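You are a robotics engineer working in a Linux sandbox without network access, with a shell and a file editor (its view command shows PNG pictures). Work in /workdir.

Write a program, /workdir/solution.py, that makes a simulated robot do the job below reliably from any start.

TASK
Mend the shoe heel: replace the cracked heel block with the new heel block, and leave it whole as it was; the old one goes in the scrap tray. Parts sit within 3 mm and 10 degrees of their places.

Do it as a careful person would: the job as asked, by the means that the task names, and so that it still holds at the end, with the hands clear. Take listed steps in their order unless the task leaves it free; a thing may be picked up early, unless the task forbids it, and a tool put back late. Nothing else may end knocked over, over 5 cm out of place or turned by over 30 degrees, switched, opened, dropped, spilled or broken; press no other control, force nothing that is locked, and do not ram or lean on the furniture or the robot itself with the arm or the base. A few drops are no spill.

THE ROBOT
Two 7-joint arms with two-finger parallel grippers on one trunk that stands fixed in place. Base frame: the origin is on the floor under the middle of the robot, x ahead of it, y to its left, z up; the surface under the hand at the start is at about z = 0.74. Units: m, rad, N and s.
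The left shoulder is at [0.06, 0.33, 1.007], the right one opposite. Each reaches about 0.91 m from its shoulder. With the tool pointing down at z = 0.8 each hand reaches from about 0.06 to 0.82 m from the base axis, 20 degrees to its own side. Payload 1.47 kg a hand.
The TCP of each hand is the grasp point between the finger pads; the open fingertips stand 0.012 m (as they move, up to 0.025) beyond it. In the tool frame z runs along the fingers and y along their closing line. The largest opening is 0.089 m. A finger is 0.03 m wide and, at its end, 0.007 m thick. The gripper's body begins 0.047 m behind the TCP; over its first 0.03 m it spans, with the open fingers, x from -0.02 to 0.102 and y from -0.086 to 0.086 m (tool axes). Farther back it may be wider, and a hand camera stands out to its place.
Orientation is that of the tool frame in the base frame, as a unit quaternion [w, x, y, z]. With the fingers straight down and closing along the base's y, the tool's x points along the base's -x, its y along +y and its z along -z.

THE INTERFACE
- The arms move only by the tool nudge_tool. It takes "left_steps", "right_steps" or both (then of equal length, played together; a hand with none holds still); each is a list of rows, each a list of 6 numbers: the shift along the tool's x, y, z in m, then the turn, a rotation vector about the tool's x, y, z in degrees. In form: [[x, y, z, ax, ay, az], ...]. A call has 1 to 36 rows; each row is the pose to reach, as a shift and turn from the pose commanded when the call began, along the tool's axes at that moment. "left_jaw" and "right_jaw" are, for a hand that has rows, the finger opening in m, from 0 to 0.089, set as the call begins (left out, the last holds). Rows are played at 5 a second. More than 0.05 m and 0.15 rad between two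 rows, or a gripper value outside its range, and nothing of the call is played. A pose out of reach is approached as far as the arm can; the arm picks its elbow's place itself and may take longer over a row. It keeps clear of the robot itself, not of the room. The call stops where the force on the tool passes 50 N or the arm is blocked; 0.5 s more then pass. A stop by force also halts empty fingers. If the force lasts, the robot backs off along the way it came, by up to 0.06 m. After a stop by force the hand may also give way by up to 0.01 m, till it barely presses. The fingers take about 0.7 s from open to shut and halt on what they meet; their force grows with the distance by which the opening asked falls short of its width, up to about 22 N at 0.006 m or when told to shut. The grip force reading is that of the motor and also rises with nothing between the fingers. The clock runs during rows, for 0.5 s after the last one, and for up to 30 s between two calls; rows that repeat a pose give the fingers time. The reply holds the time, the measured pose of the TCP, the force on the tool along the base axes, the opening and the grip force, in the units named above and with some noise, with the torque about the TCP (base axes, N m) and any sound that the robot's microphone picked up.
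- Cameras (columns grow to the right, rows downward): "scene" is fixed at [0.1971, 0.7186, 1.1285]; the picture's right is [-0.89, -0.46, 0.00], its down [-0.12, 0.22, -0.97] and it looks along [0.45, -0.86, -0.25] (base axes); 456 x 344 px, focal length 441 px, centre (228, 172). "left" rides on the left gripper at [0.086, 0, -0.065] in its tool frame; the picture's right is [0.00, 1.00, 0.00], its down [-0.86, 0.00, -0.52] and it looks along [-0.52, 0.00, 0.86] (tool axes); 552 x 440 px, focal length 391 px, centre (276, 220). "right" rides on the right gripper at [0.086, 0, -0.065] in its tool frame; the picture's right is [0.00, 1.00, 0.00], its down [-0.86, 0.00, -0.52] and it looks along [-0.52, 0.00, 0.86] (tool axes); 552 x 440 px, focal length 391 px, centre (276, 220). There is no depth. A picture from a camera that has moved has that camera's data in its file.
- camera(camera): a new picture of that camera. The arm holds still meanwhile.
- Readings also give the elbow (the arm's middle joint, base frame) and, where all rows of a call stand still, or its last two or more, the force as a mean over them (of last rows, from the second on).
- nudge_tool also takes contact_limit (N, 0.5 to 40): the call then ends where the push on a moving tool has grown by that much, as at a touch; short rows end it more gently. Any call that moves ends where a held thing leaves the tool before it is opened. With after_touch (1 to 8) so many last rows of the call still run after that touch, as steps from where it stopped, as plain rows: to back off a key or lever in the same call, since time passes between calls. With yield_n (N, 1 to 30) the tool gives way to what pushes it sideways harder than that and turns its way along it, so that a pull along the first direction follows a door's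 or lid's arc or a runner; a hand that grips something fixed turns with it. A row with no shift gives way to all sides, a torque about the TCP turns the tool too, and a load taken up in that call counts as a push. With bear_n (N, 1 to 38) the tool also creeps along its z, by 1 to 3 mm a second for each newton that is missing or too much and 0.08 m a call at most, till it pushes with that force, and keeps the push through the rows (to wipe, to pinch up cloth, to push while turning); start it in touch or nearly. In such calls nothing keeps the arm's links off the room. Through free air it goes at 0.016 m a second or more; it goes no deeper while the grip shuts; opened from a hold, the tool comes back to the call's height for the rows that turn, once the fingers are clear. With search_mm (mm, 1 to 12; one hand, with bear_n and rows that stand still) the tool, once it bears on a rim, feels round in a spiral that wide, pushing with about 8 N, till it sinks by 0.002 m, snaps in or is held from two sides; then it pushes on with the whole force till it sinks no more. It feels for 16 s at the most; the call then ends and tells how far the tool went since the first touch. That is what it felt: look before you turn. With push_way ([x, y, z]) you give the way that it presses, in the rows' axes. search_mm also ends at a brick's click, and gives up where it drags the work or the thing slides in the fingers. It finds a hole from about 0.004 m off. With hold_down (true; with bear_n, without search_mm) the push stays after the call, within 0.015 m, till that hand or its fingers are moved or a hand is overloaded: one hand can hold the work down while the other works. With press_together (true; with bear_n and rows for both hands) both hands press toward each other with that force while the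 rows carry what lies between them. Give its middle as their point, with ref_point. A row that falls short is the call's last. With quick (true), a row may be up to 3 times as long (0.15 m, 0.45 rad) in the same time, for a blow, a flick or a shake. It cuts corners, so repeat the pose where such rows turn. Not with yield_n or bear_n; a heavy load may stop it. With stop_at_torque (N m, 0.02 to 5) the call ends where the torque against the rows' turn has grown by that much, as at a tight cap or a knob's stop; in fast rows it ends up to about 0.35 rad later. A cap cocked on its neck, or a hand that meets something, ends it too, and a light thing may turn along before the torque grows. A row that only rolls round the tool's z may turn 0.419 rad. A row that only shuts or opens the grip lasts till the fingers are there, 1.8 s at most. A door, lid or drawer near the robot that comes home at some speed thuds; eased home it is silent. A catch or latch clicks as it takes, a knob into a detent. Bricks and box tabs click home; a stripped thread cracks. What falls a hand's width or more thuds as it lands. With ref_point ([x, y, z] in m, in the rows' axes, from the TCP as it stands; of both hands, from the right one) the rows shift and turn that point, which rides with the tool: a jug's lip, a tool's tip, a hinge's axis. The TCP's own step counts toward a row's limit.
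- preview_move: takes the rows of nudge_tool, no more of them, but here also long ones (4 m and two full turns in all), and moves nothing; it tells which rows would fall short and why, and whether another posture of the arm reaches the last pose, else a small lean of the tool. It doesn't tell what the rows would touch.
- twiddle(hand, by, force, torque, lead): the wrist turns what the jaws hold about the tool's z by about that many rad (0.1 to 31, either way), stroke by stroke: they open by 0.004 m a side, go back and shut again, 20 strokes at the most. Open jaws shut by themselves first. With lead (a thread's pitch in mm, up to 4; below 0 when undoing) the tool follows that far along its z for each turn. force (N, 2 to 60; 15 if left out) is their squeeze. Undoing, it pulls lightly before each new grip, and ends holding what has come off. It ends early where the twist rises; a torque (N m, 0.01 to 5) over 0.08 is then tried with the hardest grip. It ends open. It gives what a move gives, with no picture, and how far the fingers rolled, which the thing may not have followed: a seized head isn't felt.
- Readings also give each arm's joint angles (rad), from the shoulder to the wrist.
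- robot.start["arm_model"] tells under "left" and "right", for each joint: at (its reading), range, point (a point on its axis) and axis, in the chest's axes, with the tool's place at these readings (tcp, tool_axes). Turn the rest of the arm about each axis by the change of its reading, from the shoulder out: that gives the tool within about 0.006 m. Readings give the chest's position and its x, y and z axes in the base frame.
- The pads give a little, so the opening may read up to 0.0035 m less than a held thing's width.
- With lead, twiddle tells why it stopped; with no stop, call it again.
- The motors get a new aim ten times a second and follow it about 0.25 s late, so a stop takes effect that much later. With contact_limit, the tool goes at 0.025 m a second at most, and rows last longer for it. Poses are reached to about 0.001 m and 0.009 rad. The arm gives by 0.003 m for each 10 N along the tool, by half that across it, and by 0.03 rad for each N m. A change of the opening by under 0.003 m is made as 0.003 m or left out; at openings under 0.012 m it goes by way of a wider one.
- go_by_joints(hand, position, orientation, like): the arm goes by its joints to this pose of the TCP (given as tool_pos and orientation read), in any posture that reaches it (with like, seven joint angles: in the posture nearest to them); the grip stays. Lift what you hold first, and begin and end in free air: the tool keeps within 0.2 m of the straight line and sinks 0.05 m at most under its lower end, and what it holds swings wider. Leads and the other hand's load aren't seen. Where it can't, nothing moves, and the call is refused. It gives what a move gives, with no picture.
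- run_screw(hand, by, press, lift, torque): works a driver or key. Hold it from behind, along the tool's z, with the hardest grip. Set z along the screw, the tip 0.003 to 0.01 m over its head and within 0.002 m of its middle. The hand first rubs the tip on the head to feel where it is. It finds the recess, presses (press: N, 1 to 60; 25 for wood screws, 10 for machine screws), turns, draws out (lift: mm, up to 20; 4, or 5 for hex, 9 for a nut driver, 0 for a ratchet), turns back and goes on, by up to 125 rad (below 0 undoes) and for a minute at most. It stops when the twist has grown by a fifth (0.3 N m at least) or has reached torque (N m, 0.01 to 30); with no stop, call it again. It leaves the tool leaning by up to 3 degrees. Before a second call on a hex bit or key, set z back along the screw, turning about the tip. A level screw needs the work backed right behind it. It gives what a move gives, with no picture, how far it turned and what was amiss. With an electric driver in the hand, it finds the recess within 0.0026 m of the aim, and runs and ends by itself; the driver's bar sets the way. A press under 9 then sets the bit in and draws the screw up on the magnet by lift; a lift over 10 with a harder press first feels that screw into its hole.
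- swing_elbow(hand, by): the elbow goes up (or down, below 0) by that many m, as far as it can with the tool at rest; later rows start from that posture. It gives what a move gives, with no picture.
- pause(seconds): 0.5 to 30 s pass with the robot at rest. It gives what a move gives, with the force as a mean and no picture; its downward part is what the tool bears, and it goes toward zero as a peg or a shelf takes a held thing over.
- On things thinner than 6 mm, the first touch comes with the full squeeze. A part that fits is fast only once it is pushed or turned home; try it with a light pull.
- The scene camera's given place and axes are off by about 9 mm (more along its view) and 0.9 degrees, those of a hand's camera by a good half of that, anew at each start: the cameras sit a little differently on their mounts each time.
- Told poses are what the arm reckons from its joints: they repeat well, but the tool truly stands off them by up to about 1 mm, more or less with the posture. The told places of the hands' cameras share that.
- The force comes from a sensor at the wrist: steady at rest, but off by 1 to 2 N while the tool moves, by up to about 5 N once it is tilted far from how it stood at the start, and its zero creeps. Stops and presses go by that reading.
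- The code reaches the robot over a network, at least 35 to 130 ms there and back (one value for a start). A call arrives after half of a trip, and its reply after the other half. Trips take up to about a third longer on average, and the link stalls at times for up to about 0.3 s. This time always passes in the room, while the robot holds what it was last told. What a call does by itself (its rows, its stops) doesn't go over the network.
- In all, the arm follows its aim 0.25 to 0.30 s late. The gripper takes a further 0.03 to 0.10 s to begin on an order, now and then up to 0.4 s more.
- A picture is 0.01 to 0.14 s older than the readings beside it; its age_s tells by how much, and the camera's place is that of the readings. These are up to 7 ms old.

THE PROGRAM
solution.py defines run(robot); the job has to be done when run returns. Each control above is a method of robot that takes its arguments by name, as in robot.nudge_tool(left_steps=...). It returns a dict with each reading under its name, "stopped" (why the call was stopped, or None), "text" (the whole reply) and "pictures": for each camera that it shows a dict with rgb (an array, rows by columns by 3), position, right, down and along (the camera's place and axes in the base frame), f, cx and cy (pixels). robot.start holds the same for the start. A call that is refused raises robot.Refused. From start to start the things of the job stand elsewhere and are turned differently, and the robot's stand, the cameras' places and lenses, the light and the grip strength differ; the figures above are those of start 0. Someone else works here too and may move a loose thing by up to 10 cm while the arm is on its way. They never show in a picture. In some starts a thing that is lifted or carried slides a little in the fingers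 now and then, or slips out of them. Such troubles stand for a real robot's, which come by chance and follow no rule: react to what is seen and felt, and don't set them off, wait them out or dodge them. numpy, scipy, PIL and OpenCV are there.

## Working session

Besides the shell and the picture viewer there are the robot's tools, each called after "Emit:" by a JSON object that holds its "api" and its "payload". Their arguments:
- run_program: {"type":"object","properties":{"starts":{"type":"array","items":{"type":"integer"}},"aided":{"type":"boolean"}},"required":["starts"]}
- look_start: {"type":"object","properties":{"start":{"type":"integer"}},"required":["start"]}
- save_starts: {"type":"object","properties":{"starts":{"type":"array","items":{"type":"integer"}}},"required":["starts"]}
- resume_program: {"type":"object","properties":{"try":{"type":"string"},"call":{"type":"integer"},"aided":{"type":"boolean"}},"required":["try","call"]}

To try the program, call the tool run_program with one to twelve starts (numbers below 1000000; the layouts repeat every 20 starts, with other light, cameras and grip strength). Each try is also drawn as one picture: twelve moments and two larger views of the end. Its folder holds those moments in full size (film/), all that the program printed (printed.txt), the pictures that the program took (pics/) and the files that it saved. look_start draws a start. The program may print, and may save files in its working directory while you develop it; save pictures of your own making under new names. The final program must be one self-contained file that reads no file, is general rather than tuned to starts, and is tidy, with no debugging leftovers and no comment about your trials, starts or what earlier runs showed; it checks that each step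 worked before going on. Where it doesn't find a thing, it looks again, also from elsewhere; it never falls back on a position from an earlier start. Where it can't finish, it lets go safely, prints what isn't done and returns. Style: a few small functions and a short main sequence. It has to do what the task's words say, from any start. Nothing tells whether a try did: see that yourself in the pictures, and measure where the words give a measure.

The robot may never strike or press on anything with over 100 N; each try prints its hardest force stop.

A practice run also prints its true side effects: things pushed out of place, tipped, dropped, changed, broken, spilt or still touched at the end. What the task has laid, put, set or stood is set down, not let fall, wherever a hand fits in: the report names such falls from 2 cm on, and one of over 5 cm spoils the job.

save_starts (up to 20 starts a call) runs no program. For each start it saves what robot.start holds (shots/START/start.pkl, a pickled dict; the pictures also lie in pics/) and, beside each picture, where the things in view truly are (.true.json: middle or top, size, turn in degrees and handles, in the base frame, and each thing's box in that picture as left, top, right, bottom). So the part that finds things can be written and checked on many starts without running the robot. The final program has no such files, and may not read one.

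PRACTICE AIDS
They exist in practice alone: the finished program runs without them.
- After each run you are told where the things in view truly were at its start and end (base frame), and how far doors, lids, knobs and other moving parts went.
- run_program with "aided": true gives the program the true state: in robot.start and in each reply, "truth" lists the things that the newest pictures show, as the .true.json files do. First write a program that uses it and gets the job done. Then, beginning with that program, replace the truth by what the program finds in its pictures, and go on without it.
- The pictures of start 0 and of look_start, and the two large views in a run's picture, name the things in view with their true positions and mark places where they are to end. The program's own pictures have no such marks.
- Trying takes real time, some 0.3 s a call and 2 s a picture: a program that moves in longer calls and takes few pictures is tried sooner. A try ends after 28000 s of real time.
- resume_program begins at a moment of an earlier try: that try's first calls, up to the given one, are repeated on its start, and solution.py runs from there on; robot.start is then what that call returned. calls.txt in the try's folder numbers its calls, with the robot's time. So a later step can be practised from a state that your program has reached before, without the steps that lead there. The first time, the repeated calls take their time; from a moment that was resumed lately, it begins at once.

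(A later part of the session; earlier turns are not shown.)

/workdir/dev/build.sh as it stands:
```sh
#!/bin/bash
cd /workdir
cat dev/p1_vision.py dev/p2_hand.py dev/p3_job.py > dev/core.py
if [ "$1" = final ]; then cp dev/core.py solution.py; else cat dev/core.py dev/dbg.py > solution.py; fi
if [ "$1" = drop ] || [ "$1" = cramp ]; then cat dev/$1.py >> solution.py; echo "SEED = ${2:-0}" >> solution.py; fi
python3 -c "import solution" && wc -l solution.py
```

```bash
cd /workdir && cat dev/p2_hand.py
```

```text
# ---------------------------------------------------------------- one arm

class Hand:
    """An arm with its gripper and camera. hold is the pose of the held part in the tool frame."""

    def __init__(self, robot, side):
        start, picture = robot.start, robot.start["pictures"][side]
        self.robot, self.side, self.sign = robot, side, 1 if side == "left" else -1
        self.shoulder = start["chest position"] + np.dot(start["arm_model"][side]["point"][0], start["chest axes"])
        self.home = downward((0.30, 0.42 * self.sign, 1.13), -1.2 * self.sign)
        self.part, self.hold, self.bias, self.snaps, self.knocks = None, None, None, 0, 0
        self.read(start)
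        axes = Rotation.from_matrix(np.c_[picture["right"], picture["down"], picture["along"]])
        self.mount = self.given_mount = inv(self.tool) @ pose(picture["position"], axes.as_rotvec())
        self.aim, self.finger_pictures = self.tool, [picture]

    def read(self, reply):
        quaternion = np.roll(reply[self.side + "_orientation"], -1)
        self.tool = pose(reply[self.side + "_tool_pos"], Rotation.from_quat(quaternion).as_rotvec())
        self.opening, self.stopped = reply[self.side + "_gripper_width"], reply["stopped"]
        self.wrist = self.sign * reply[self.side + "_joint angles"][6]
        self.snaps += "snap" in reply["text"]

    def bearing(self, T):
        return np.arctan2(T[..., 1, 3] - self.shoulder[1], T[..., 0, 3] - self.shoulder[0])

    def comfort(self, tools):
        """0 for poses well within the reach of the arm and the turn of the wrist, falling steeply near their ends."""
        reach = norm(tools[..., :2, 3] - 0.2 * tools[..., :2, 2] - self.shoulder[:2], axis=-1)
        twist = np.degrees(abs(wrap(heading(tools) - self.bearing(tools))))
        return -(np.maximum(reach - 0.65, 0) / 0.045) ** 2 - (np.maximum(twist - 110, 0) / 45) ** 2

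    def held_corners(self):
        return placed(self.hold, grid(*[(-0.5, 0.5)] * 3) * self.part.size)

    def outline(self):
        return np.r_[hand_points(self.opening), self.held_corners()] if self.part else hand_points(OPEN)

    def play(self, path, jaw=None, **options):
        """Send poses to the arm as rows, and notice if the held part is gone."""
        if jaw is not None:
            options[self.side + "_jaw"] = float(jaw)
        for batch in np.split(np.array(path), range(36, len(path), 36)):
            options[self.side + "_steps"] = [(offset(self.aim, T) * np.repeat([1, 180 / np.pi], 3)).tolist() for T in batch]
            self.read(self.robot.nudge_tool(**options))
            self.aim = batch[-1]
            if self.stopped or apart(self.aim, self.tool) > 0.01:
                break
        # The robot takes the pose reached as the commanded one: wholly when it is far off, else in part.
        shift, turn = np.split(offset(self.aim, self.tool), 2)
        self.aim = self.aim @ pose(shift * (1 if self.stopped or norm(shift) > 0.003 else 0.6),
                                   turn * (1 if norm(turn) > 0.025 else 0.25))
        if self.part and ("left the tool" in str(self.stopped) or self.opening < self.width(self.part, self.hold) - 0.006):
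            part, self.part = self.part, None
            raise Mishap(f"the {part.name} slipped out of the fingers")

    def move(self, *goals, step=0.04, rest=2, **options):
        """Go through the goals in straight lines and come to rest."""
        path = [self.aim]
        for goal in goals:
            change = offset(path[-1], goal)
            count = int(max(norm(change[:3]) / step, norm(change[3:]) / 0.14)) + 1
            path += list(path[-1] @ pose(*np.hsplit(np.linspace(0, change, count + 1)[1:], 2)))
        self.play(path[1:] + path[-1:] * rest, **options)

    def way(self, goal):
        """Upright poses along the straight line to a goal, turning the way round that the wrist allows."""
        wrist = self.wrist + wrap(self.bearing(self.aim) - self.bearing(goal))
        turn = wrap(wrist + heading(goal) - heading(self.aim)) - wrist
        count = int(max(norm(goal[:2, 3] - self.aim[:2, 3]) / 0.032, abs(turn) / 0.135)) + 2
        return downward(np.linspace(self.aim[:3, 3], goal[:3, 3], count), heading(self.aim) + np.linspace(0, turn, count))

    def travel(self, *goals, jaw=None):
        self.move(*goals, jaw=jaw)
        if not self.stopped and apart(self.tool, goals[-1]) > 0.003:
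            self.move(raised(goals[-1], max(0, self.tool[2, 3] - goals[-1][2, 3])), goals[-1])
        self.knocks += bool(self.stopped)
        if self.stopped and self.knocks > 1:
            raise Stuck(f"something is in the way of the {self.side} arm")
        if self.stopped or self.part and apart(self.tool, goals[-1]) > 0.02:
            raise Mishap(f"the {self.side} arm didn't get where it was sent")

    def fold(self, goal):
        """Go by the joints to a pose near the body; on a straight way there the elbow would swing far out."""
        bearing, quaternion = self.bearing(goal), np.roll(Rotation.from_matrix(goal[:3, :3]).as_quat(), 1)
        like = np.array([-self.sign * bearing, -0.6, 0, 2.1, 0, 1.7, self.sign * wrap(heading(goal) - bearing)])
        with suppress(self.robot.Refused):
            self.read(self.robot.go_by_joints(hand=self.side, position=goal[:3, 3].tolist(),
                                              orientation=quaternion.tolist(), like=like.tolist()))
            self.aim = self.tool
        return apart(self.tool, goal) < 0.01

    def feel(self, goal, beyond=0.0, step=0.005, limit=4):
        """Go gently to the goal, or a little below it, or till a touch. Returns the height left over."""
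        self.move(raised(goal, -beyond), step=step, rest=1, contact_limit=limit)
        return self.tool[2, 3] - goal[2, 3]

    def back_off(self, distance, step=0.02):
        self.move(self.aim @ pose(-UP * distance), step=step)

    @staticmethod
    def width(part, hold):
        return part.size[abs(hold[1, :3]).argmax()]

    def grasp(self, part, T):
        """Shut the fingers on a part that is seen at T; they centre it and square it up between them."""
        self.move(jaw=0, rest=5)
        hold = inv(self.tool) @ T
        if not -0.003 < self.opening - self.width(part, hold) < 0.0025:
            raise Mishap(f"the fingers didn't close on the {part.name} as they should")
        across = hold[:3, :3] @ np.round(hold[1, :3])
        self.part, self.bias = part, None
        self.hold = pose(hold[:3, 3] * (1, 0, 1), np.cross(across, (0, 1, 0))) @ pose(-hold[:3, 3]) @ hold

    def let_go(self):
        self.part = None
        self.move(jaw=min(self.opening + 0.007, WIDE), rest=4)
        self.back_off(0.05)

    def look(self):
        """Take a picture, measure in it how the held part sits, and mask the part and the fingers."""
        picture = self.robot.camera(camera=self.side)["pictures"][self.side]
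        if self.opening > WIDE - 0.001 and len(self.finger_pictures) < 4:
            self.finger_pictures.append(picture)
            self.mount = camera_mount(self.finger_pictures, self.given_mount)
        shot = Shot(picture, self.mount)
        for s in (1, -1):
            across = s * (self.opening / 2 + np.array([-0.0005, 0.016]))
            shot.hide(grid((-0.016, 0.018), across, (-0.04, finger_reach(self.opening) - 0.001)))
        if self.part:
            self.measure_hold(shot)
            shot.hide(self.held_corners())
        shot.camera = self.tool @ self.mount
        return shot

    def measure_hold(self, shot):
        """Follow the part as it slides and swings between the pads. The first picture gives the fit's bias."""
        edges = part_shape(self.part).edges
        if self.bias is None:
            T, share = fit([shot], edges, self.hold, (0.002, 0.001, 0.001, 0.01, 0.01, 0.01), (5, 4, 3, 2.5, 2.5))
            self.bias = inv(T) @ self.hold if share > 0.45 and apart(T, self.hold) < 0.003 else np.eye(4)
            return
        seen, found = self.hold @ inv(self.bias), []
        for swing in (0, 0.7):
            slides = grid(span(0.01, 0.002), [0], span(0.008, 0.002), [0], span(swing, 0.1), [0])
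            poses = pose(seen[:3, 3] + slides[:, :3], slides[:, 3:]) @ pose(-seen[:3, 3]) @ seen
            found.append(best_fit([shot], edges, poses, (0.005, 0.001, 0.003, 0.01, 0.02 + swing / 7, 0.01), 0.0012, 3))
        T, share = better(*found, 0.1)
        if share > 0.45:
            self.hold = T @ self.bias
```

```bash
cd /workdir && cat dev/p3_job.py
```

```text
# ---------------------------------------------------------------- what stands where

class Bench:
    """The last seen pose and the size of each thing, by name, and the parts that are on the heel's post."""

    def __init__(self, board, shots):
        self.board, self.at, self.stack = board, {}, [LIFT, OLD, BAND, TIP]
        self.ground = placed(board, grid(span(0.27, 0.006) - 0.06, span(0.6, 0.006), [0]))
        spots = placed(board, grid(span(0.18, 0.015) - 0.12, span(0.46, 0.02), [0]))
        spots[:, 2] = self.surface(spots)
        self.spots = spots[self.bare(shots, spots)]

    def past_edge(self, points):
        """How far points lie outside the board's nearest edge, and the outward direction there."""
        local = placed(inv(self.board), points)[..., :2]
        past = abs(local) - BOARD_SIZE / 2
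        return past.max(-1), (np.sign(local) * np.eye(2)[past.argmax(-1)]) @ self.board[:3, :2].T

    def surface(self, points):
        return np.where(self.past_edge(points)[0] < 0, BOARD, TABLE)

    def over_tray(self, points, margin=0.0):
        return (abs(placed(inv(self.at[TRAY.name]), points))[..., :2] < TRAY_SIZE[:2] / 2 + margin).all(-1)

    def bare(self, shots, spots, radius=0.042):
        """Which spots one of the pictures shows as all board or all wood."""
        disc = grid(span(radius, radius / 5), span(radius, radius / 5), [0])
        discs = spots[:, None] + disc[norm(disc, axis=1) < 1.01 * radius]
        pale, wood = [np.max([tint([shot], colour, discs) for shot in shots], 0) for colour in ("pale", "wood")]
        return (abs(self.past_edge(spots)[0]) > radius) & (np.where(spots[:, 2] > TABLE, pale, wood) > 0.96)

    def planes(self, shape, points):
        """Planes on which a thing can rest over these points: board, table, across the edge, the tray, the sole."""
        floor = points * (1, 1, 0)
        if shape.size is None:
            return pose(floor + UP * BOARD)
        radius, (past, outward) = shape.size[0] / 2, self.past_edge(floor)
        tilt = np.arctan((BOARD - TABLE) / (radius + np.maximum(past, 0)))[:, None]
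        across = pose(floor + UP * (TABLE + radius * np.sin(tilt)), np.cross(UP, outward) * tilt)
        planes = [pose(floor + UP * BOARD)[past < 0.006], pose(floor + UP * TABLE)[past > radius - 0.008],
                  across[(past > -0.004) & (past < radius + 0.012)]]
        if TRAY.name in self.at and shape is not TRAY:
            planes.append(pose(floor + UP * self.tray_floor()[2, 3])[self.over_tray(floor)])
        if shape.lean == STEEP:
            planes.append(pose(floor + UP * SOLE)[norm(placed(inv(self.at["heel"]), floor) - (0.16, 0, 0), axis=1) < 0.04])
        return np.concatenate(planes)

    def tray_floor(self):
        return self.at[TRAY.name] @ pose(UP * (TRAY_FLOOR - TRAY_SIZE[2] / 2))

    def room(self, points, but=None):
        """The least gap between each group of points and the things on the bench, but for one."""
        boxes = [(self.board @ pose(LEAFLET[0]), LEAFLET[1])]
        boxes += [(self.at[part.name], part.size) for part in (OLD, NEW, BAND, TIP) if part.name in self.at.keys() - {but}]
        if "heel" in self.at:
            boxes += [(self.at["heel"] @ pose(middle), size) for middle, size in SHOE + [HEEL] * (but != "heel")]
        gaps = [(abs(placed(inv(T), points)) - np.divide(size, 2)).max(-1) for T, size in boxes]
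        if TRAY.name in self.at.keys() - {but}:
            past = abs(placed(inv(self.at[TRAY.name]), points)) - TRAY_SIZE / 2
            outside, within = past[..., :2].max(-1), self.over_tray(points.mean(-2, keepdims=True))
            gaps.append(np.maximum(np.where(within, -outside - 0.003, outside), past[..., 2]))
        return np.min(gaps, (0, -1))

    def ease(self, hand, tools, but=None, opening=OPEN):
        """How well a hand can work at these poses: 0 at best, below -1 when it is doubtful."""
        return hand.comfort(tools) + np.minimum(self.room(placed(tools, hand_points(opening)), but) / 0.02 - 1, 0)

    def headroom(self, hand, tools):
        """How much each pose has to be raised for the hand and what it holds to keep well clear of everything."""
        rises = np.arange(0, 0.14, 0.01)
        poses = pose(np.outer(rises, UP)) @ tools[..., None, :, :]
        close = (self.room(placed(poses, hand.outline())) < 0.015) & (poses[..., 2, 3] < CLEAR_HEIGHT)
        return np.where(close, rises + 0.01, 0).max(-1)

    def low_way(self, hand, way):
        """Lower and bend a way, so that a held part stays close over the table and goes round the tray and the shoe."""
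        line = way[-1, :3, 3] - way[0, :3, 3]
        bows = np.outer(span(0.3, 0.075), np.sin(np.linspace(0, np.pi, len(way))))
        ways = pose(bows[..., None] * np.cross(UP, line)) @ way
        ways[..., 2, 3] = max(CARRY_HEIGHT, way[:, 2, 3].min())
        ways[..., 2, 3] += maximum_filter1d(self.headroom(hand, ways), 3)
        places = ways[..., :3, 3]
        risks = self.over_tray(places, 0.03) + self.near_front(places) + 0.5 * abs(bows) - 0.5 * hand.comfort(ways)
        return ways[(places[..., 2] + 0.1 * risks).mean(1).argmin()]

    def near_front(self, points):
        """1 where the table's front edge may be, 0 over the board."""
        return ramp(placed(inv(self.board), points)[..., 0], -0.07, -0.15)

    def openness(self, spots, but=None):
        """How well spots serve to leave a part on: far from the other things and from the table's front edge."""
        return 4 * np.minimum(self.room(spots[:, None], but), 0.1) - 0.6 * self.near_front(spots)

    def seats(self, part):
        """The poses in which a part may end up: the cracked block in the tray, the others on the post."""
        if part is not OLD:
            return self.at["heel"] @ pose([UP * part.seat])
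        x, y, yaw = grid(span(0.012, 0.003), span(0.009, 0.003), circle(4)).T
        return self.tray_floor() @ level(np.c_[x, y, 0 * x + part.size[2] / 2], yaw)

    def match(self, shot, shape, near):
        """The pose of a thing that a close picture shows about where it is expected, and the quality of the match."""
        points = near[:3, 3] + grid(span(0.012, 0.003), span(0.012, 0.003), [0])
        planes = self.planes(shape, points) @ level((0, 0, 0), heading(near))
        # The bare lift hardly shows against the sole, so it keeps the heading that the whole heel gave.
        spread = UNTURNED if shape.colour == LIFT.colour else RESTING
        T, share = fit([shot], shape.edges, near, spread, np.geomspace(5, 2.5, 7))
        best = T, share * max(0.65, coloured([shot], shape, T))
        best = better(best, search([shot], shape, planes, spread, 0.002, turns=1), 0.01)
        T, quality = better(best, search([shot], shape, planes, RESTING, 0.002), 0.1)
        if T[2, 2] < 0.995:
            T, _ = fit([shot], shape.edges, T, LEANING, (4, 3, 2.5, 2.5))
        if shape.size is None or quality > 0.6:
            return T, quality
        # It may lean on something or lie on top of it, and so be nearer to the camera than it seems.
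        points = T[:3, 3] + grid(span(0.012, 0.004), span(0.012, 0.004), [0])
        points = np.concatenate([points + unit(shot.camera[:3, 3] - T[:3, 3]) * up for up in span(0.02, 0.007) + 0.012])
        found = [search([shot], shape, pose(points, lean) @ inv(shape.stances[0]), FREE, 0.002)
                 for lean in grid(span(shape.lean, SLIGHT), span(shape.lean, SLIGHT), [0])]
        return better((T, quality), max(found, key=lambda match: match[1]), 0.15)

    def measure(self, shot, shape, near):
        """Note and return the pose of a thing if the picture shows it; less proof will do where it was expected."""
        T, quality = self.match(shot, shape, near)
        if quality > SURE or quality > LIKELY and apart(T, near) < 0.003:
            self.at[shape.name] = T
            return T


# ---------------------------------------------------------------- both arms at work

class Worker:
    """Both arms at the bench. One works while the other waits at its side."""

    def __init__(self, robot):
        self.hands = [Hand(robot, "left"), Hand(robot, "right")]
        self.hand, self.bench, self.dropped, self.misses = self.hands[0], None, set(), []

    def go(self, hand, tool, jaw=None):
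        """Bring a hand to a pose, or as low over it as a brisk move may safely come."""
        for other in self.hands:
            if other is not hand and tool is not hand.home and apart(other.tool, other.home) > 0.03:
                self.go(other, other.home)
        self.hand = hand
        if not hand.part and tool[2, 3] > FOLD_HEIGHT and norm(tool[:2, 3] - hand.shoulder[:2]) < 0.45:
            hand.travel(raised(hand.aim, max(0, FOLD_HEIGHT - hand.aim[2, 3])), jaw=jaw)
            if hand.fold(tool):
                return
        tool = raised(tool, self.bench.headroom(hand, tool)) if self.bench else tool
        way = hand.way(tool)
        if len(way) < 3 and norm(tool[:2, 3] - hand.aim[:2, 3]) < 0.015:
            way = []
        elif hand.part:
            way = self.bench.low_way(hand, way)
        else:
            way[:, 2, 3] = np.maximum(way[:, 2, 3], CLEAR_HEIGHT)
        hand.travel(*way, tool, jaw=None if hand.part else jaw)

    # ------------------------------------------------------------ looking

    def overviews(self, near=None):
        """Pictures of the bench from above: first over the place in question, if any, then from all sides."""
        views = [(hand, downward(xyz, np.radians(yaw))) for side, xyz, yaw in OVERVIEWS for hand in self.hands
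                 if hand.side == side and (hand.part or not self.hand.part)]
        if near is not None:
            views.sort(key=lambda view: norm(view[1][:2, 3] - near[:2, 3]))
            out = near[:2, 3] - self.hand.shoulder[:2]
            above = self.hand.shoulder[:2] + unit(out) * min(norm(out), 0.6)
            views.insert(0, (self.hand, downward((*above, 1.03), heading(self.hand.aim))))
        for hand, view in views:
            self.go(hand, view, WIDE)
            yield hand.look()

    def survey(self):
        """Find the board, the heel, the tray and the new block."""
        shots = []
        for shot in self.overviews():
            shots.append(shot)
            board, quality = find_board(shots) if len(shots) > 2 else (None, 0)
            if quality > 0.45:
                break
        else:
            raise Stuck("the work board isn't to be seen")
        self.bench = bench = Bench(board, shots)
        for shape in (heel_shape(bench.stack), TRAY, part_shape(NEW)):
            bench.at[shape.name] = next(self.sightings(shape, shots))

    def sightings(self, shape, shots):
        """Places where a thing may be, from these pictures and then from new ones; each is offered only once."""
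        bench = self.bench
        planes = bench.planes(shape, bench.ground)
        places = planes[:, :3, 3]
        reach = np.min([norm(places[:, :2] - hand.shoulder[:2], axis=1) for hand in self.hands], 0)
        planes = planes[(reach < REACH) & (bench.room(places[:, None] + UP * 0.02, shape.name) > -0.012)]
        for group in chain([shots], ([shot] for shot in self.overviews(bench.at.get(shape.name)))):
            T, quality = search(group, shape, planes, RESTING, 0.004)
            if quality > LIKELY:
                yield T
                planes = planes[norm(planes[:, :2, 3] - T[:2, 3], axis=1) > 0.02]
        raise Stuck(f"the {shape.name} isn't to be seen")

    def close_in(self, shape, station):
        """Find a thing from close by. station(T) gives the hand and the pose from which to look at it."""
        shots = []
        for T in chain([self.bench.at[shape.name]], self.sightings(shape, shots)):
            for _ in range(3):
                self.bench.at[shape.name] = T
                hand, view = station(T)
                self.go(hand, view, OPEN)
                shots[:] = [hand.look()]
                T = self.bench.measure(shots[0], shape, T)
                if T is None:
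                    break
                if station(T)[0] is hand and apart(station(T)[1], view) < 0.012:
                    break
            if T is not None:
                return T

    def on_heel(self, part):
        """Look whether the part is the topmost on the post, and note it."""
        bench, hand, heel = self.bench, self.hand, self.bench.at["heel"]
        self.go(hand, downward(heel[:3, 3] + UP * (part.seat + 0.08), heading(hand.aim)), OPEN)
        shot, below = hand.look(), [other for other in bench.stack if other is not part]
        without, with_it = [bench.match(shot, heel_shape(stack), heel)[1] for stack in (below, below + [part])]
        if with_it > max(without, LIKELY):
            bench.stack = below + [part]
            bench.at.pop(part.name, None)
        else:
            bench.stack, bench.at[part.name] = below, heel @ pose(UP * part.seat)
        return part in bench.stack

    # ------------------------------------------------------------ taking

    def seat_ease(self, part):
        """How well each hand serves with each of the four grips at the part's seat."""
        tools = self.bench.seats(part)[:, None] @ grips(part)
        return np.array([self.bench.ease(hand, tools, "heel").max(0) for hand in self.hands])

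    def choose(self, part, T, tools, liking, but):
        """The best hand and pose for taking a part at T, with the fingertips off the bench, and the ease of it."""
        tips = placed(tools, np.r_[hand_points(OPEN), hand_points(part.size[1])])
        rises = np.maximum(self.bench.surface(tips) + 0.001 - tips[..., 2], 0).max(-1)
        bites = T[2, 3] + abs(T[2, :3]) @ part.size / 2 - tips[..., 2].min(-1) - rises
        tools = pose(np.outer(rises, UP)) @ tools
        ease = np.array([self.bench.ease(hand, tools, but) for hand in self.hands])
        ease -= 2 * ramp(bites, 0.006, 0.002) + sum(apart(tools, miss) < 0.006 for miss in self.misses)
        index, best = np.unravel_index((ease + liking).argmax(), ease.shape)
        return self.hands[index], tools[best], ease[index, best]

    def best_grip(self, part, T, but):
        """Choose among the four grips; one that serves at the seat too, or that a hand is poised for, is liked."""
        tools = T @ grips(part, T)
        poised = np.array([apart(hand.tool @ pose(UP * 0.03), tools) < 0.036 for hand in self.hands])
        liking = 0.5 * np.maximum(self.seat_ease(part), -1.2) + GRIP_LIKING + 0.12 * poised + [[0.05], [0]]
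        return self.choose(part, T, tools, liking, but)

    def straddle(self, part, tool):
        """Bring the open fingers gently down round a part. A pose that they can't get to is avoided from then on."""
        self.hand.feel(tool)
        if apart(self.hand.tool, tool) > 0.004:
            self.misses.append(tool)
            raise Mishap(f"the fingers didn't get down round the {part.name}")

    def pull_clear(self, part, T):
        """Shift a part that lies too close to something into the open. The hand may come any way round, and lean."""
        bench, (yaw, lean) = self.bench, grid(circle(12), span(0.5, 0.25)).T
        tools = downward(T[:3, 3], heading(T) + yaw) @ pose(turn=np.outer(lean, (0, 1, 0))) @ pose(-UP * 0.02)
        across = placed(inv(tools) @ T, part_shape(part).edges[:, 0])[..., 1]
        tools = tools @ pose(np.outer(across.min(1) + across.max(1), (0, 0.5, 0)))
        hand, tool, _ = self.choose(part, T, tools, -0.5 * abs(lean), part.name)
        self.go(hand, tool @ pose(-UP * 0.14), OPEN)
        self.straddle(part, tool)
        hand.move(jaw=0, rest=5)
        if hand.opening < 0.02 or hand.feel(tool @ pose(-UP * 0.035)) < -0.01:
            raise Mishap(f"the {part.name} couldn't be pulled clear")
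        shifts = (bench.spots - hand.aim[:3, 3]) * (1, 1, 0)
        ways = pose(np.linspace(0, shifts, 8)[1:]) @ hand.aim
        scores = bench.ease(hand, ways, part.name).mean(0) + 2 * bench.openness(bench.spots, part.name) - norm(shifts, axis=1)
        hand.feel(ways[-1, scores.argmax()])
        hand.feel(hand.aim, beyond=hand.aim[2, 3] - TABLE)
        bench.at[part.name] = hand.tool @ inv(tool) @ T
        hand.let_go()

    def pick(self, part):
        """Take a part off the heel or up from the bench. False if it is the cracked block and lies in the tray."""
        bench, on_heel = self.bench, part in self.bench.stack
        shape = heel_shape(bench.stack) if on_heel else part_shape(part, part in self.dropped)
        inner = pose(UP * part.seat * on_heel)

        def station(T):
            hand, tool, _ = self.best_grip(part, T @ inner, shape.name)
            return hand, tool @ pose(-UP * 0.06)

        T = self.close_in(shape, station)
        if part is OLD and not on_heel and bench.over_tray(T[None, :3, 3], -0.012).all():
            return False
        if not on_heel and self.best_grip(part, T, part.name)[2] < -0.9:
            self.pull_clear(part, T)
            T = self.close_in(shape, station)
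        hand, view = station(T)
        tool = view @ pose(UP * 0.06)
        self.go(hand, view, OPEN)
        self.straddle(part, tool)
        seen = bench.measure(hand.look(), shape, T)
        if seen is None or apart(seen, T) > 0.006:
            raise Mishap(f"the {part.name} has moved")
        if apart(hand.tool, seen @ inv(T) @ tool) > 0.0012:
            hand.feel(seen @ inv(T) @ tool)
        hand.grasp(part, seen @ inner)
        hand.look()
        bench.at.pop(part.name, None)
        bench.stack = [other for other in bench.stack if other is not part]
        hand.back_off(0.055 if on_heel else 0.03, step=0.008)
        if hand.stopped:
            raise Mishap(f"the {part.name} doesn't come free")
        return True

    def turn_over(self):
        """Pass the held part to the other hand, which takes it by the face that the first one has free."""
        giver, part = self.hand, self.hand.part
        taker = self.hands[giver is self.hands[0]]
        ready = {giver: downward((0.45, 0.2 * giver.sign, 1.15), 0),
                 taker: downward((0.45, 0.2 * taker.sign, 1.15), taker.sign * np.pi / 2)}
        self.go(giver, ready[giver])
        giver.travel(flipped(pose((0.45, 0, 1.15), (-giver.sign * np.pi / 2 * round(abs(giver.hold[2, 2])), 0, 0))))
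        giver.look()
        T = giver.tool @ giver.hold
        T = T if T[1, 2] * taker.sign > 0 else flipped(T)
        tool = min(T @ grips(part), key=lambda tool: tool[2, 0])
        try:
            taker.travel(*taker.way(ready[taker]), tool @ pose(-UP * 0.05), jaw=OPEN)
            taker.feel(tool)
            taker.grasp(part, T)
            self.hand = taker
            giver.let_go()
        finally:
            if not taker.part:
                taker.let_go()
            for hand in (taker, giver):
                hand.travel(hand.aim @ pose(-UP * 0.05), ready[hand])
        taker.look()

    # ------------------------------------------------------------ putting

    def set_down(self, seat, leeway):
        """Lower the held part till it rests at this pose, or within leeway of it, and leave it there."""
        hand, part = self.hand, self.hand.part
        self.go(hand, raised(seat @ inv(hand.hold), 0.05))
        hand.look()
        tool = seat @ inv(hand.hold)
        left = hand.feel(raised(tool, 0.006)) + 0.006
        if not hand.stopped:
            left = hand.feel(tool, beyond=0.008, step=0.002, limit=3)
        if not -0.006 < left < leeway:
            raise Mishap(f"the {part.name} found no rest where it was to go")
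        self.bench.at[part.name] = hand.tool @ hand.hold
        hand.let_go()

    def park(self):
        """Lay the held part on a bare spot from which a hand can take it on to its seat."""
        hand, part, bench = self.hand, self.hand.part, self.bench
        spots, now = bench.spots[norm(bench.spots[:, :2] - hand.shoulder[:2], axis=1) < 0.7], hand.tool @ hand.hold
        if not len(spots):
            raise Stuck(f"there is no bare spot for the {part.name}")
        poses = level(spots[:, None] + UP * part.size[2] / 2, heading(bench.seats(part)[0]) + circle(8)).reshape(-1, 4, 4)
        onward = np.stack([bench.ease(taker, poses[:, None] @ grips(part)) for taker in self.hands], 1)
        scores = bench.ease(hand, poses @ inv(hand.hold)) + bench.openness(poses[:, :3, 3])
        scores += (onward + self.seat_ease(part) + GRIP_LIKING).max((1, 2))
        scores -= 0.5 * apart(poses, now) + 0.03 * abs(wrap(heading(poses) - heading(now)))
        seat = poses[scores.argmax()]
        try:
            self.set_down(seat, 0.016)
        except Mishap:
            bench.spots = bench.spots[norm(bench.spots - seat[:3, 3], axis=1) > 0.05 * bool(hand.part)]
            raise

    def scrap(self):
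        """Set the held block down in the tray, and see that it lies there."""
        hand, part, bench = self.hand, self.hand.part, self.bench

        def best_seat():
            seats, now = bench.seats(part), hand.tool @ hand.hold
            scores = bench.ease(hand, seats @ inv(hand.hold), opening=part.size[1] + 0.008)
            scores -= 3 * norm(seats[:, :2, 3] - bench.at[TRAY.name][:2, 3], axis=1)
            return seats[np.argmax(scores - 0.04 * abs(wrap(heading(seats) - heading(now))))]

        def station(tray):
            return hand, downward(tray[:3, 3] + UP * 0.17, heading(best_seat() @ inv(hand.hold))) @ pose((-0.02, 0, 0))

        self.close_in(TRAY, station)
        self.set_down(best_seat(), 0.006)
        T = bench.measure(hand.look(), part_shape(part), bench.at[part.name])
        self.close_in(TRAY, station)
        if T is None or not bench.over_tray(T[None, :3, 3], -0.012).all():
            raise Mishap(f"the {part.name} isn't seen in the tray")

    def mount(self):
        """Slide the held part onto the post, push it home if it is the tip, and see that it sits."""
        hand, part, snaps = self.hand, self.hand.part, self.hand.snaps
        above = POST_TOP - part.seat + part.size[2] / 2

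        def seated(heel):
            return heel @ pose(UP * part.seat) @ inv(hand.hold)

        tool = seated(self.close_in(heel_shape(self.bench.stack),
                                    lambda heel: (hand, raised(seated(heel), above + 0.035) @ pose((-0.03, 0, 0)))))
        hand.move(raised(tool, above + 0.012), step=0.02)
        hand.move(raised(tool, above + 0.005), step=0.004)
        if hand.feel(tool, beyond=0.002, step=0.002, limit=7) > 0.003:
            hand.move(rest=3, bear_n=8, search_mm=3)
        if hand.tool[2, 3] - tool[2, 3] > 0.003:
            if part is TIP and part in self.dropped:
                hand.back_off(0.05)
                self.turn_over()
            raise Mishap(f"the {part.name} didn't slide onto the post")
        if part is TIP:
            hand.move(rest=12, bear_n=20)
        hand.let_go()
        if not self.on_heel(part):
            raise Mishap(f"the {part.name} isn't seen on the heel")
        if part is TIP and hand.snaps == snaps:
            self.press_home()

    def press_home(self):
        """Push the tip down with the shut fingertips."""
        hand, snaps = self.hand, self.hand.snaps
        top = TIP.seat + TIP.size[2] / 2 + finger_reach(0.01)
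        tool = downward(placed(self.bench.at["heel"], [(POST_X, 0, top)])[0], heading(hand.aim))
        hand.move(raised(tool, 0.015), jaw=0.01, rest=4)
        hand.feel(tool, beyond=0.002, step=0.003)
        hand.move(rest=15, bear_n=32)
        hand.back_off(0.05)
        if hand.snaps == snaps:
            raise Stuck("the tip is on the heel but wasn't heard to snap home")

    # ------------------------------------------------------------ whole steps

    def carry(self, part, put=None):
        """Take a part and park it, or put it at its seat. A grip that can't get there, or failed, is changed on the bench."""
        for _ in range(12):
            try:
                fresh = not self.hand.part
                if fresh and not self.pick(part):
                    return
                if self.hand.hold[2, 2] > -0.5:
                    self.turn_over()
                tools = self.bench.seats(part) @ inv(self.hand.hold)
                if put and fresh and self.bench.ease(self.hand, tools, "heel", part.size[1] + 0.008).max() > -1.2:
                    return put()
                self.park()
                if not put:
                    return
            except Mishap as mishap:
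                print(f"Trying again: {mishap}.")
                self.recover(part)
        raise Stuck(f"the {part.name} couldn't be brought to its place")

    def recover(self, part):
        """Get the hand clear after a mishap, and work out where to look for the part."""
        hand, bench = self.hand, self.bench
        if hand.part:
            return hand.back_off(0.05)
        below = hand.tool[:3, 3] * (1, 1, 0)
        if part.name not in bench.at and part not in bench.stack:
            bench.at[part.name] = level(below + UP * (bench.surface(below[None])[0] + part.size[2] / 2), heading(hand.tool))
            self.dropped.add(part)
        hand.let_go()
        if norm(below - bench.at["heel"][:3, 3]) < 0.05:
            self.on_heel(part)

    def withdraw(self, *errors):
        """Set down whatever is still held, and bring both hands clear."""
        for _ in range(3):
            with suppress(*errors):
                if self.hand.part:
                    self.park()
        for hand in sorted(self.hands, key=lambda hand: hand is not self.hand):
            with suppress(*errors):
                self.go(hand, hand.home)


def run(robot):
    worker, errors = Worker(robot), (Stuck, Mishap, robot.Refused)
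    steps = [("taking off the tip", TIP, None), ("taking off the band", BAND, None),
             ("scrapping the cracked block", OLD, worker.scrap), ("fitting the new block", NEW, worker.mount),
             ("putting back the band", BAND, worker.mount), ("pressing on the tip", TIP, worker.mount)]
    try:
        worker.survey()
        while steps:
            worker.carry(*steps[0][1:])
            steps.pop(0)
        print("The heel is mended.")
    except errors as reason:
        print(f"Stopped: {reason}. Not done: {', '.join(step[0] for step in steps)}.")
    worker.withdraw(*errors)
```

```bash
cd /workdir && sed -i 's/bear_n=8, search_mm=3/bear_n=8, search_mm=4/' dev/p3_job.py && dev/build.sh && sed -i 's/hand.move(rest=12, bear_n=20)/hand.move(rest=3, bear_n=2)/' solution.py && grep -n "bear_n" solution.py && cat dev/dbg.py
```

```text
1136 solution.py
960:            hand.move(rest=3, bear_n=8, search_mm=4)
967:            hand.move(rest=3, bear_n=2)
981:        hand.move(rest=15, bear_n=32)


# ================= debugging wrapper (development only)
import pickle as _pk, traceback as _tb, time as _tm, builtins as _bi
_LOG, _TXT, _TRUTH = [], [], {}
_clock = [0.0, 0]
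def _say(*a):
    _TXT.append('%6.1f c%-3d ' % tuple(_clock) + ' '.join(str(x) for x in a))
def print(*a):
    _say('PRINT', *a); _bi.print('%.0f' % _clock[0], *a)
def _fmt(T):
    return 'None' if T is None else '(%.4f %.4f %.4f) y%.1f t%.1f' % (*T[:3, 3], np.degrees(heading(T)), np.degrees(np.arccos(min(1, abs(T[2, 2])))))
def _err(T, name, dz=0):
    t = _TRUTH.get(name)
    if T is None or t is None: return ''
    d = (T[:3, 3] + (0, 0, dz) - t['centre']) * 1000
    return 'ERR %.1f %.1f %.1f yaw %.1f (true tilt %s)' % (*d, np.degrees(wrap(heading(T) - np.radians(t['yaw']))), t.get('tilt'))
class _Proxy:
    def __init__(s, robot): s.r = robot; s.start = robot.start; s.Refused = robot.Refused; s.n = 0
    def __getattr__(s, name):
        def call(**kw):
            rep = getattr(s.r, name)(**kw); _clock[1] += 1
            if 'time_s' in rep: _clock[0] = rep['time_s']
            if name == 'camera':
                _TRUTH.clear(); _TRUTH.update({t['name']: t for t in rep.get('truth', []) if 'centre' in t})
            elif name == 'nudge_tool':
                h = 'left' if 'left_steps' in kw else 'right'
                extra = [l for l in rep['text'].split('\n') if l.strip() and not l.startswith(('left_', 'right_', 'chest', 'time_s', 'left joints', 'right joints'))]
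                _say('   ', h[0], len(kw[h + '_steps']), {k: v for k, v in kw.items() if 'steps' not in k} or '', rep[h + '_tool_pos'], 'F', rep[h + '_force'], 'w', rep[h + '_gripper_width'], 'j7 %.0f' % np.degrees(rep[h + '_joint angles'][6]), 'E', rep[h + '_elbow'], (rep['stopped'] or '')[:90], [e[:150] for e in extra if not e.startswith('stopped')] or '')
            elif name == 'go_by_joints':
                h = kw['hand']; _say('   J', h[0], rep[h + '_tool_pos'], 'E', rep[h + '_elbow'], rep[h + '_joint angles'], np.round(kw['like'], 2), rep['stopped'] or '', [l[:150] for l in rep['text'].split('\n') if l.strip() and not l.startswith(('left_', 'right_', 'chest', 'time_s', 'left joints', 'right joints'))] or '')
            for h in ('left', 'right'):
                if h + '_elbow' in rep: _cur[h] = max(_cur.get(h, 0), abs(rep[h + '_elbow'][1])) if _clock[0] > 20 else 0
            return rep
        return call
_look, _search, _mh, _play = Hand.look, search, Hand.measure_hold, Hand.play
_cur = {}
def _wrap_look(self):
    cam = self.robot.camera
    def spy(**kw):
        rep = cam(**kw); _cur['pic'] = rep['pictures'][self.side]; _cur['truth'] = rep.get('truth'); return rep
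    self.robot.camera = spy
    entry = dict(side=self.side, tool=self.tool, opening=self.opening, part=self.part and self.part.name, hold=self.hold, t=_clock[0])
    _say('LOOK #%d' % len(_LOG), self.side, _fmt(self.tool)); _LOG.append(entry)
    try: shot = _look(self)
    finally:
        del self.robot.camera
        entry.update(pic=_cur['pic'], truth=_cur['truth'], mount=self.mount, hold_after=self.hold)
    shot.index = len(_LOG) - 1
    return shot
Hand.look = _wrap_look
def search(shots, shape, places, spread, slack, turns=24):
    t0 = _tm.process_time(); T, q = _search(shots, shape, places, spread, slack, turns)
    if _cur.get('quiet'): return T, q
    _say('  search', shape.name, shape.colour, [s.index for s in shots], len(places), turns, 'free' if spread is FREE else '', 'q %.2f' % q, _fmt(T), _err(T, 'heel lift', 0.847) if shape.name == 'heel' else _err(T, shape.name), '%.1fs' % (_tm.process_time() - t0))
    _LOG[shots[-1].index].setdefault('found', []).append((shape.edges, T, q, shape.name))
    return T, q
_match = Bench.match
def _wrap_match(self, shot, shape, near):
    t0 = _tm.process_time(); _cur['quiet'] = True; T, q = _match(self, shot, shape, near); _cur['quiet'] = False
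    _say('  match', shape.name, shape.colour, shot.index, 'q %.2f' % q, 'moved %.1f' % (1000 * apart(T, near)), _fmt(T), _err(T, 'heel lift', 0.847) if shape.name == 'heel' else _err(T, shape.name), '%.1fs' % (_tm.process_time() - t0))
    _LOG[shot.index].setdefault('found', []).append((shape.edges, T, q, shape.name))
    return T, q
Bench.match = _wrap_match
_bf = best_fit
def best_fit(*a):
    out = _bf(*a)
    if out[1] > _cur.get('share', 0) + 0.1: _cur['share'] = out[1]; _cur['T'] = out[0]
    return out
def _wrap_mh(self, shot):
    before = self.hold; _cur['share'] = 0; _cur['T'] = self.hold; _mh(self, shot); o = offset(before, self.hold)
    _say('  hold', self.part.name, 'q %.2f' % _cur['share'], 'at', (self.hold[:3, 3] * 1000).round(1), 'change', (o[:3] * 1000).round(1), np.degrees(o[3:]).round(1), 'bias', self.bias is not None and (offset(np.eye(4), self.bias) * np.repeat([1000, 57.3], 3))[[0, 2, 4]].round(1), _err(self.tool @ self.hold, self.part.name))
    _LOG[-1].setdefault('found', []).append((part_shape(self.part).edges, self.tool @ _cur['T'], _cur['share'], 'hold'))
Hand.measure_hold = _wrap_mh
def _trace(cls, name):
    f = getattr(cls, name)
    def g(self, *a, **k):
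        _say('>>', name, *[x.name for x in a if hasattr(x, 'name')], *[_fmt(x) for x in a if isinstance(x, np.ndarray) and x.shape == (4, 4)])
        out = f(self, *a, **k)
        if name == 'feel': _say('<< left %.1f mm' % (out * 1000))
        return out
    setattr(cls, name, g)
for _n in ('pick', 'pull_clear', 'straddle', 'park', 'scrap', 'mount', 'set_down', 'recover', 'on_heel', 'press_home', 'turn_over'): _trace(Worker, _n)
_trace(Hand, 'feel')
_run = run
def run(robot):
    try: _run(_Proxy(robot))
    except Exception: _say(_tb.format_exc()); _bi.print(_tb.format_exc()[-700:])
    finally:
        _bi.print('t=%.0f calls=%d pics=%d elbows %.2f %.2f' % (_clock[0], _clock[1], len(_LOG), _cur.get('left', 0), _cur.get('right', 0)))
        open('log.txt', 'w').write('\n'.join(_TXT) + '\n'); _pk.dump(_LOG, open('log.pkl', 'wb'))
```

Emit:
{"api": "run_program", "payload": {"starts": [70,71,72]}}

```text
start 70: the program ran to its end; ended at 238 s after 139 calls; force stops 0; side effects: none; picture: runs/024_start70/film.png
truly, at the start (base frame, m): upturned shoe middle [0.583, 0.005, 0.823], turned -108.0 degrees; heel lift middle [0.61, 0.085, 0.847], turned -108.0 degrees; new heel block middle [0.536, -0.229, 0.764], turned 17.0 degrees; heel band middle [0.61, 0.085, 0.88], turned -108.0 degrees; rubber heel tip middle [0.61, 0.085, 0.891], turned -108.0 degrees; cracked heel block middle [0.61, 0.085, 0.863], turned -108.0 degrees; scrap tray top [0.61, 0.252, 0.756], turned -94.0 degrees; scrap tray middle [0.61, 0.252, 0.764], turned -94.0 degrees; heel work board middle [0.614, 0.051, 0.746], turned -94.0 degrees
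truly, at the end (base frame, m): upturned shoe middle [0.584, 0.005, 0.823], turned -109.0 degrees; heel lift middle [0.61, 0.085, 0.847], turned -108.0 degrees; new heel block middle [0.61, 0.085, 0.863], turned -109.0 degrees; heel band middle [0.611, 0.085, 0.88], turned -110.0 degrees; rubber heel tip middle [0.61, 0.085, 0.891], turned -109.0 degrees; cracked heel block middle [0.612, 0.251, 0.768], turned -4.0 degrees; scrap tray top [0.61, 0.252, 0.756], turned -94.0 degrees
232 The heel is mended.
t=238 calls=139 pics=37 elbows 0.52 0.35

start 71: the program ran to its end; ended at 244 s after 142 calls; force stops 0; side effects: none; picture: runs/024_start71/film.png
truly, at the start (base frame, m): upturned shoe middle [0.646, 0.046, 0.823], turned -92.0 degrees; heel lift middle [0.649, 0.13, 0.847], turned -92.0 degrees; new heel block middle [0.622, -0.216, 0.76], turned 30.0 degrees; heel band middle [0.649, 0.13, 0.88], turned -92.0 degrees; rubber heel tip middle [0.649, 0.13, 0.891], turned -92.0 degrees; cracked heel block middle [0.649, 0.13, 0.863], turned -92.0 degrees; scrap tray top [0.515, -0.007, 0.755], turned -77.0 degrees; scrap tray middle [0.513, -0.007, 0.764], turned -77.0 degrees
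truly, at the end (base frame, m): upturned shoe middle [0.647, 0.045, 0.823], turned -92.0 degrees; heel lift middle [0.649, 0.13, 0.847], turned -92.0 degrees; new heel block middle [0.649, 0.13, 0.863], turned -91.0 degrees; heel band middle [0.649, 0.129, 0.88], turned -92.0 degrees; rubber heel tip middle [0.649, 0.13, 0.891], turned -93.0 degrees; cracked heel block middle [0.504, -0.011, 0.766], turned 14.0 degrees; scrap tray top [0.514, -0.007, 0.755], turned -77.0 degrees
237 The heel is mended.
t=244 calls=142 pics=37 elbows 0.32 0.38

start 72: the program ran to its end; ended at 210 s after 126 calls; force stops 0; side effects: none; picture: runs/024_start72/film.png
truly, at the start (base frame, m): upturned shoe middle [0.522, -0.037, 0.823], turned -72.0 degrees; heel lift middle [0.496, 0.043, 0.847], turned -72.0 degrees; new heel block middle [0.432, -0.278, 0.758], turned 45.0 degrees; heel band middle [0.496, 0.043, 0.88], turned -72.0 degrees; rubber heel tip middle [0.496, 0.043, 0.891], turned -72.0 degrees; cracked heel block middle [0.496, 0.043, 0.863], turned -72.0 degrees; scrap tray top [0.5, 0.26, 0.756], turned -90.0 degrees; scrap tray middle [0.5, 0.26, 0.764], turned -90.0 degrees; heel work board middle [0.52, 0.06, 0.746], turned -90.0 degrees
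truly, at the end (base frame, m): upturned shoe middle [0.522, -0.037, 0.823], turned -72.0 degrees; heel lift middle [0.496, 0.043, 0.847], turned -72.0 degrees; new heel block middle [0.497, 0.043, 0.863], turned -71.0 degrees; heel band middle [0.496, 0.042, 0.88], turned -71.0 degrees; rubber heel tip middle [0.496, 0.043, 0.892], turned -70.0 degrees; cracked heel block middle [0.502, 0.26, 0.768], turned 0.0 degrees; scrap tray top [0.5, 0.26, 0.756], turned -90.0 degrees
205 The heel is mended.
t=210 calls=126 pics=33 elbows 0.37 0.33
```

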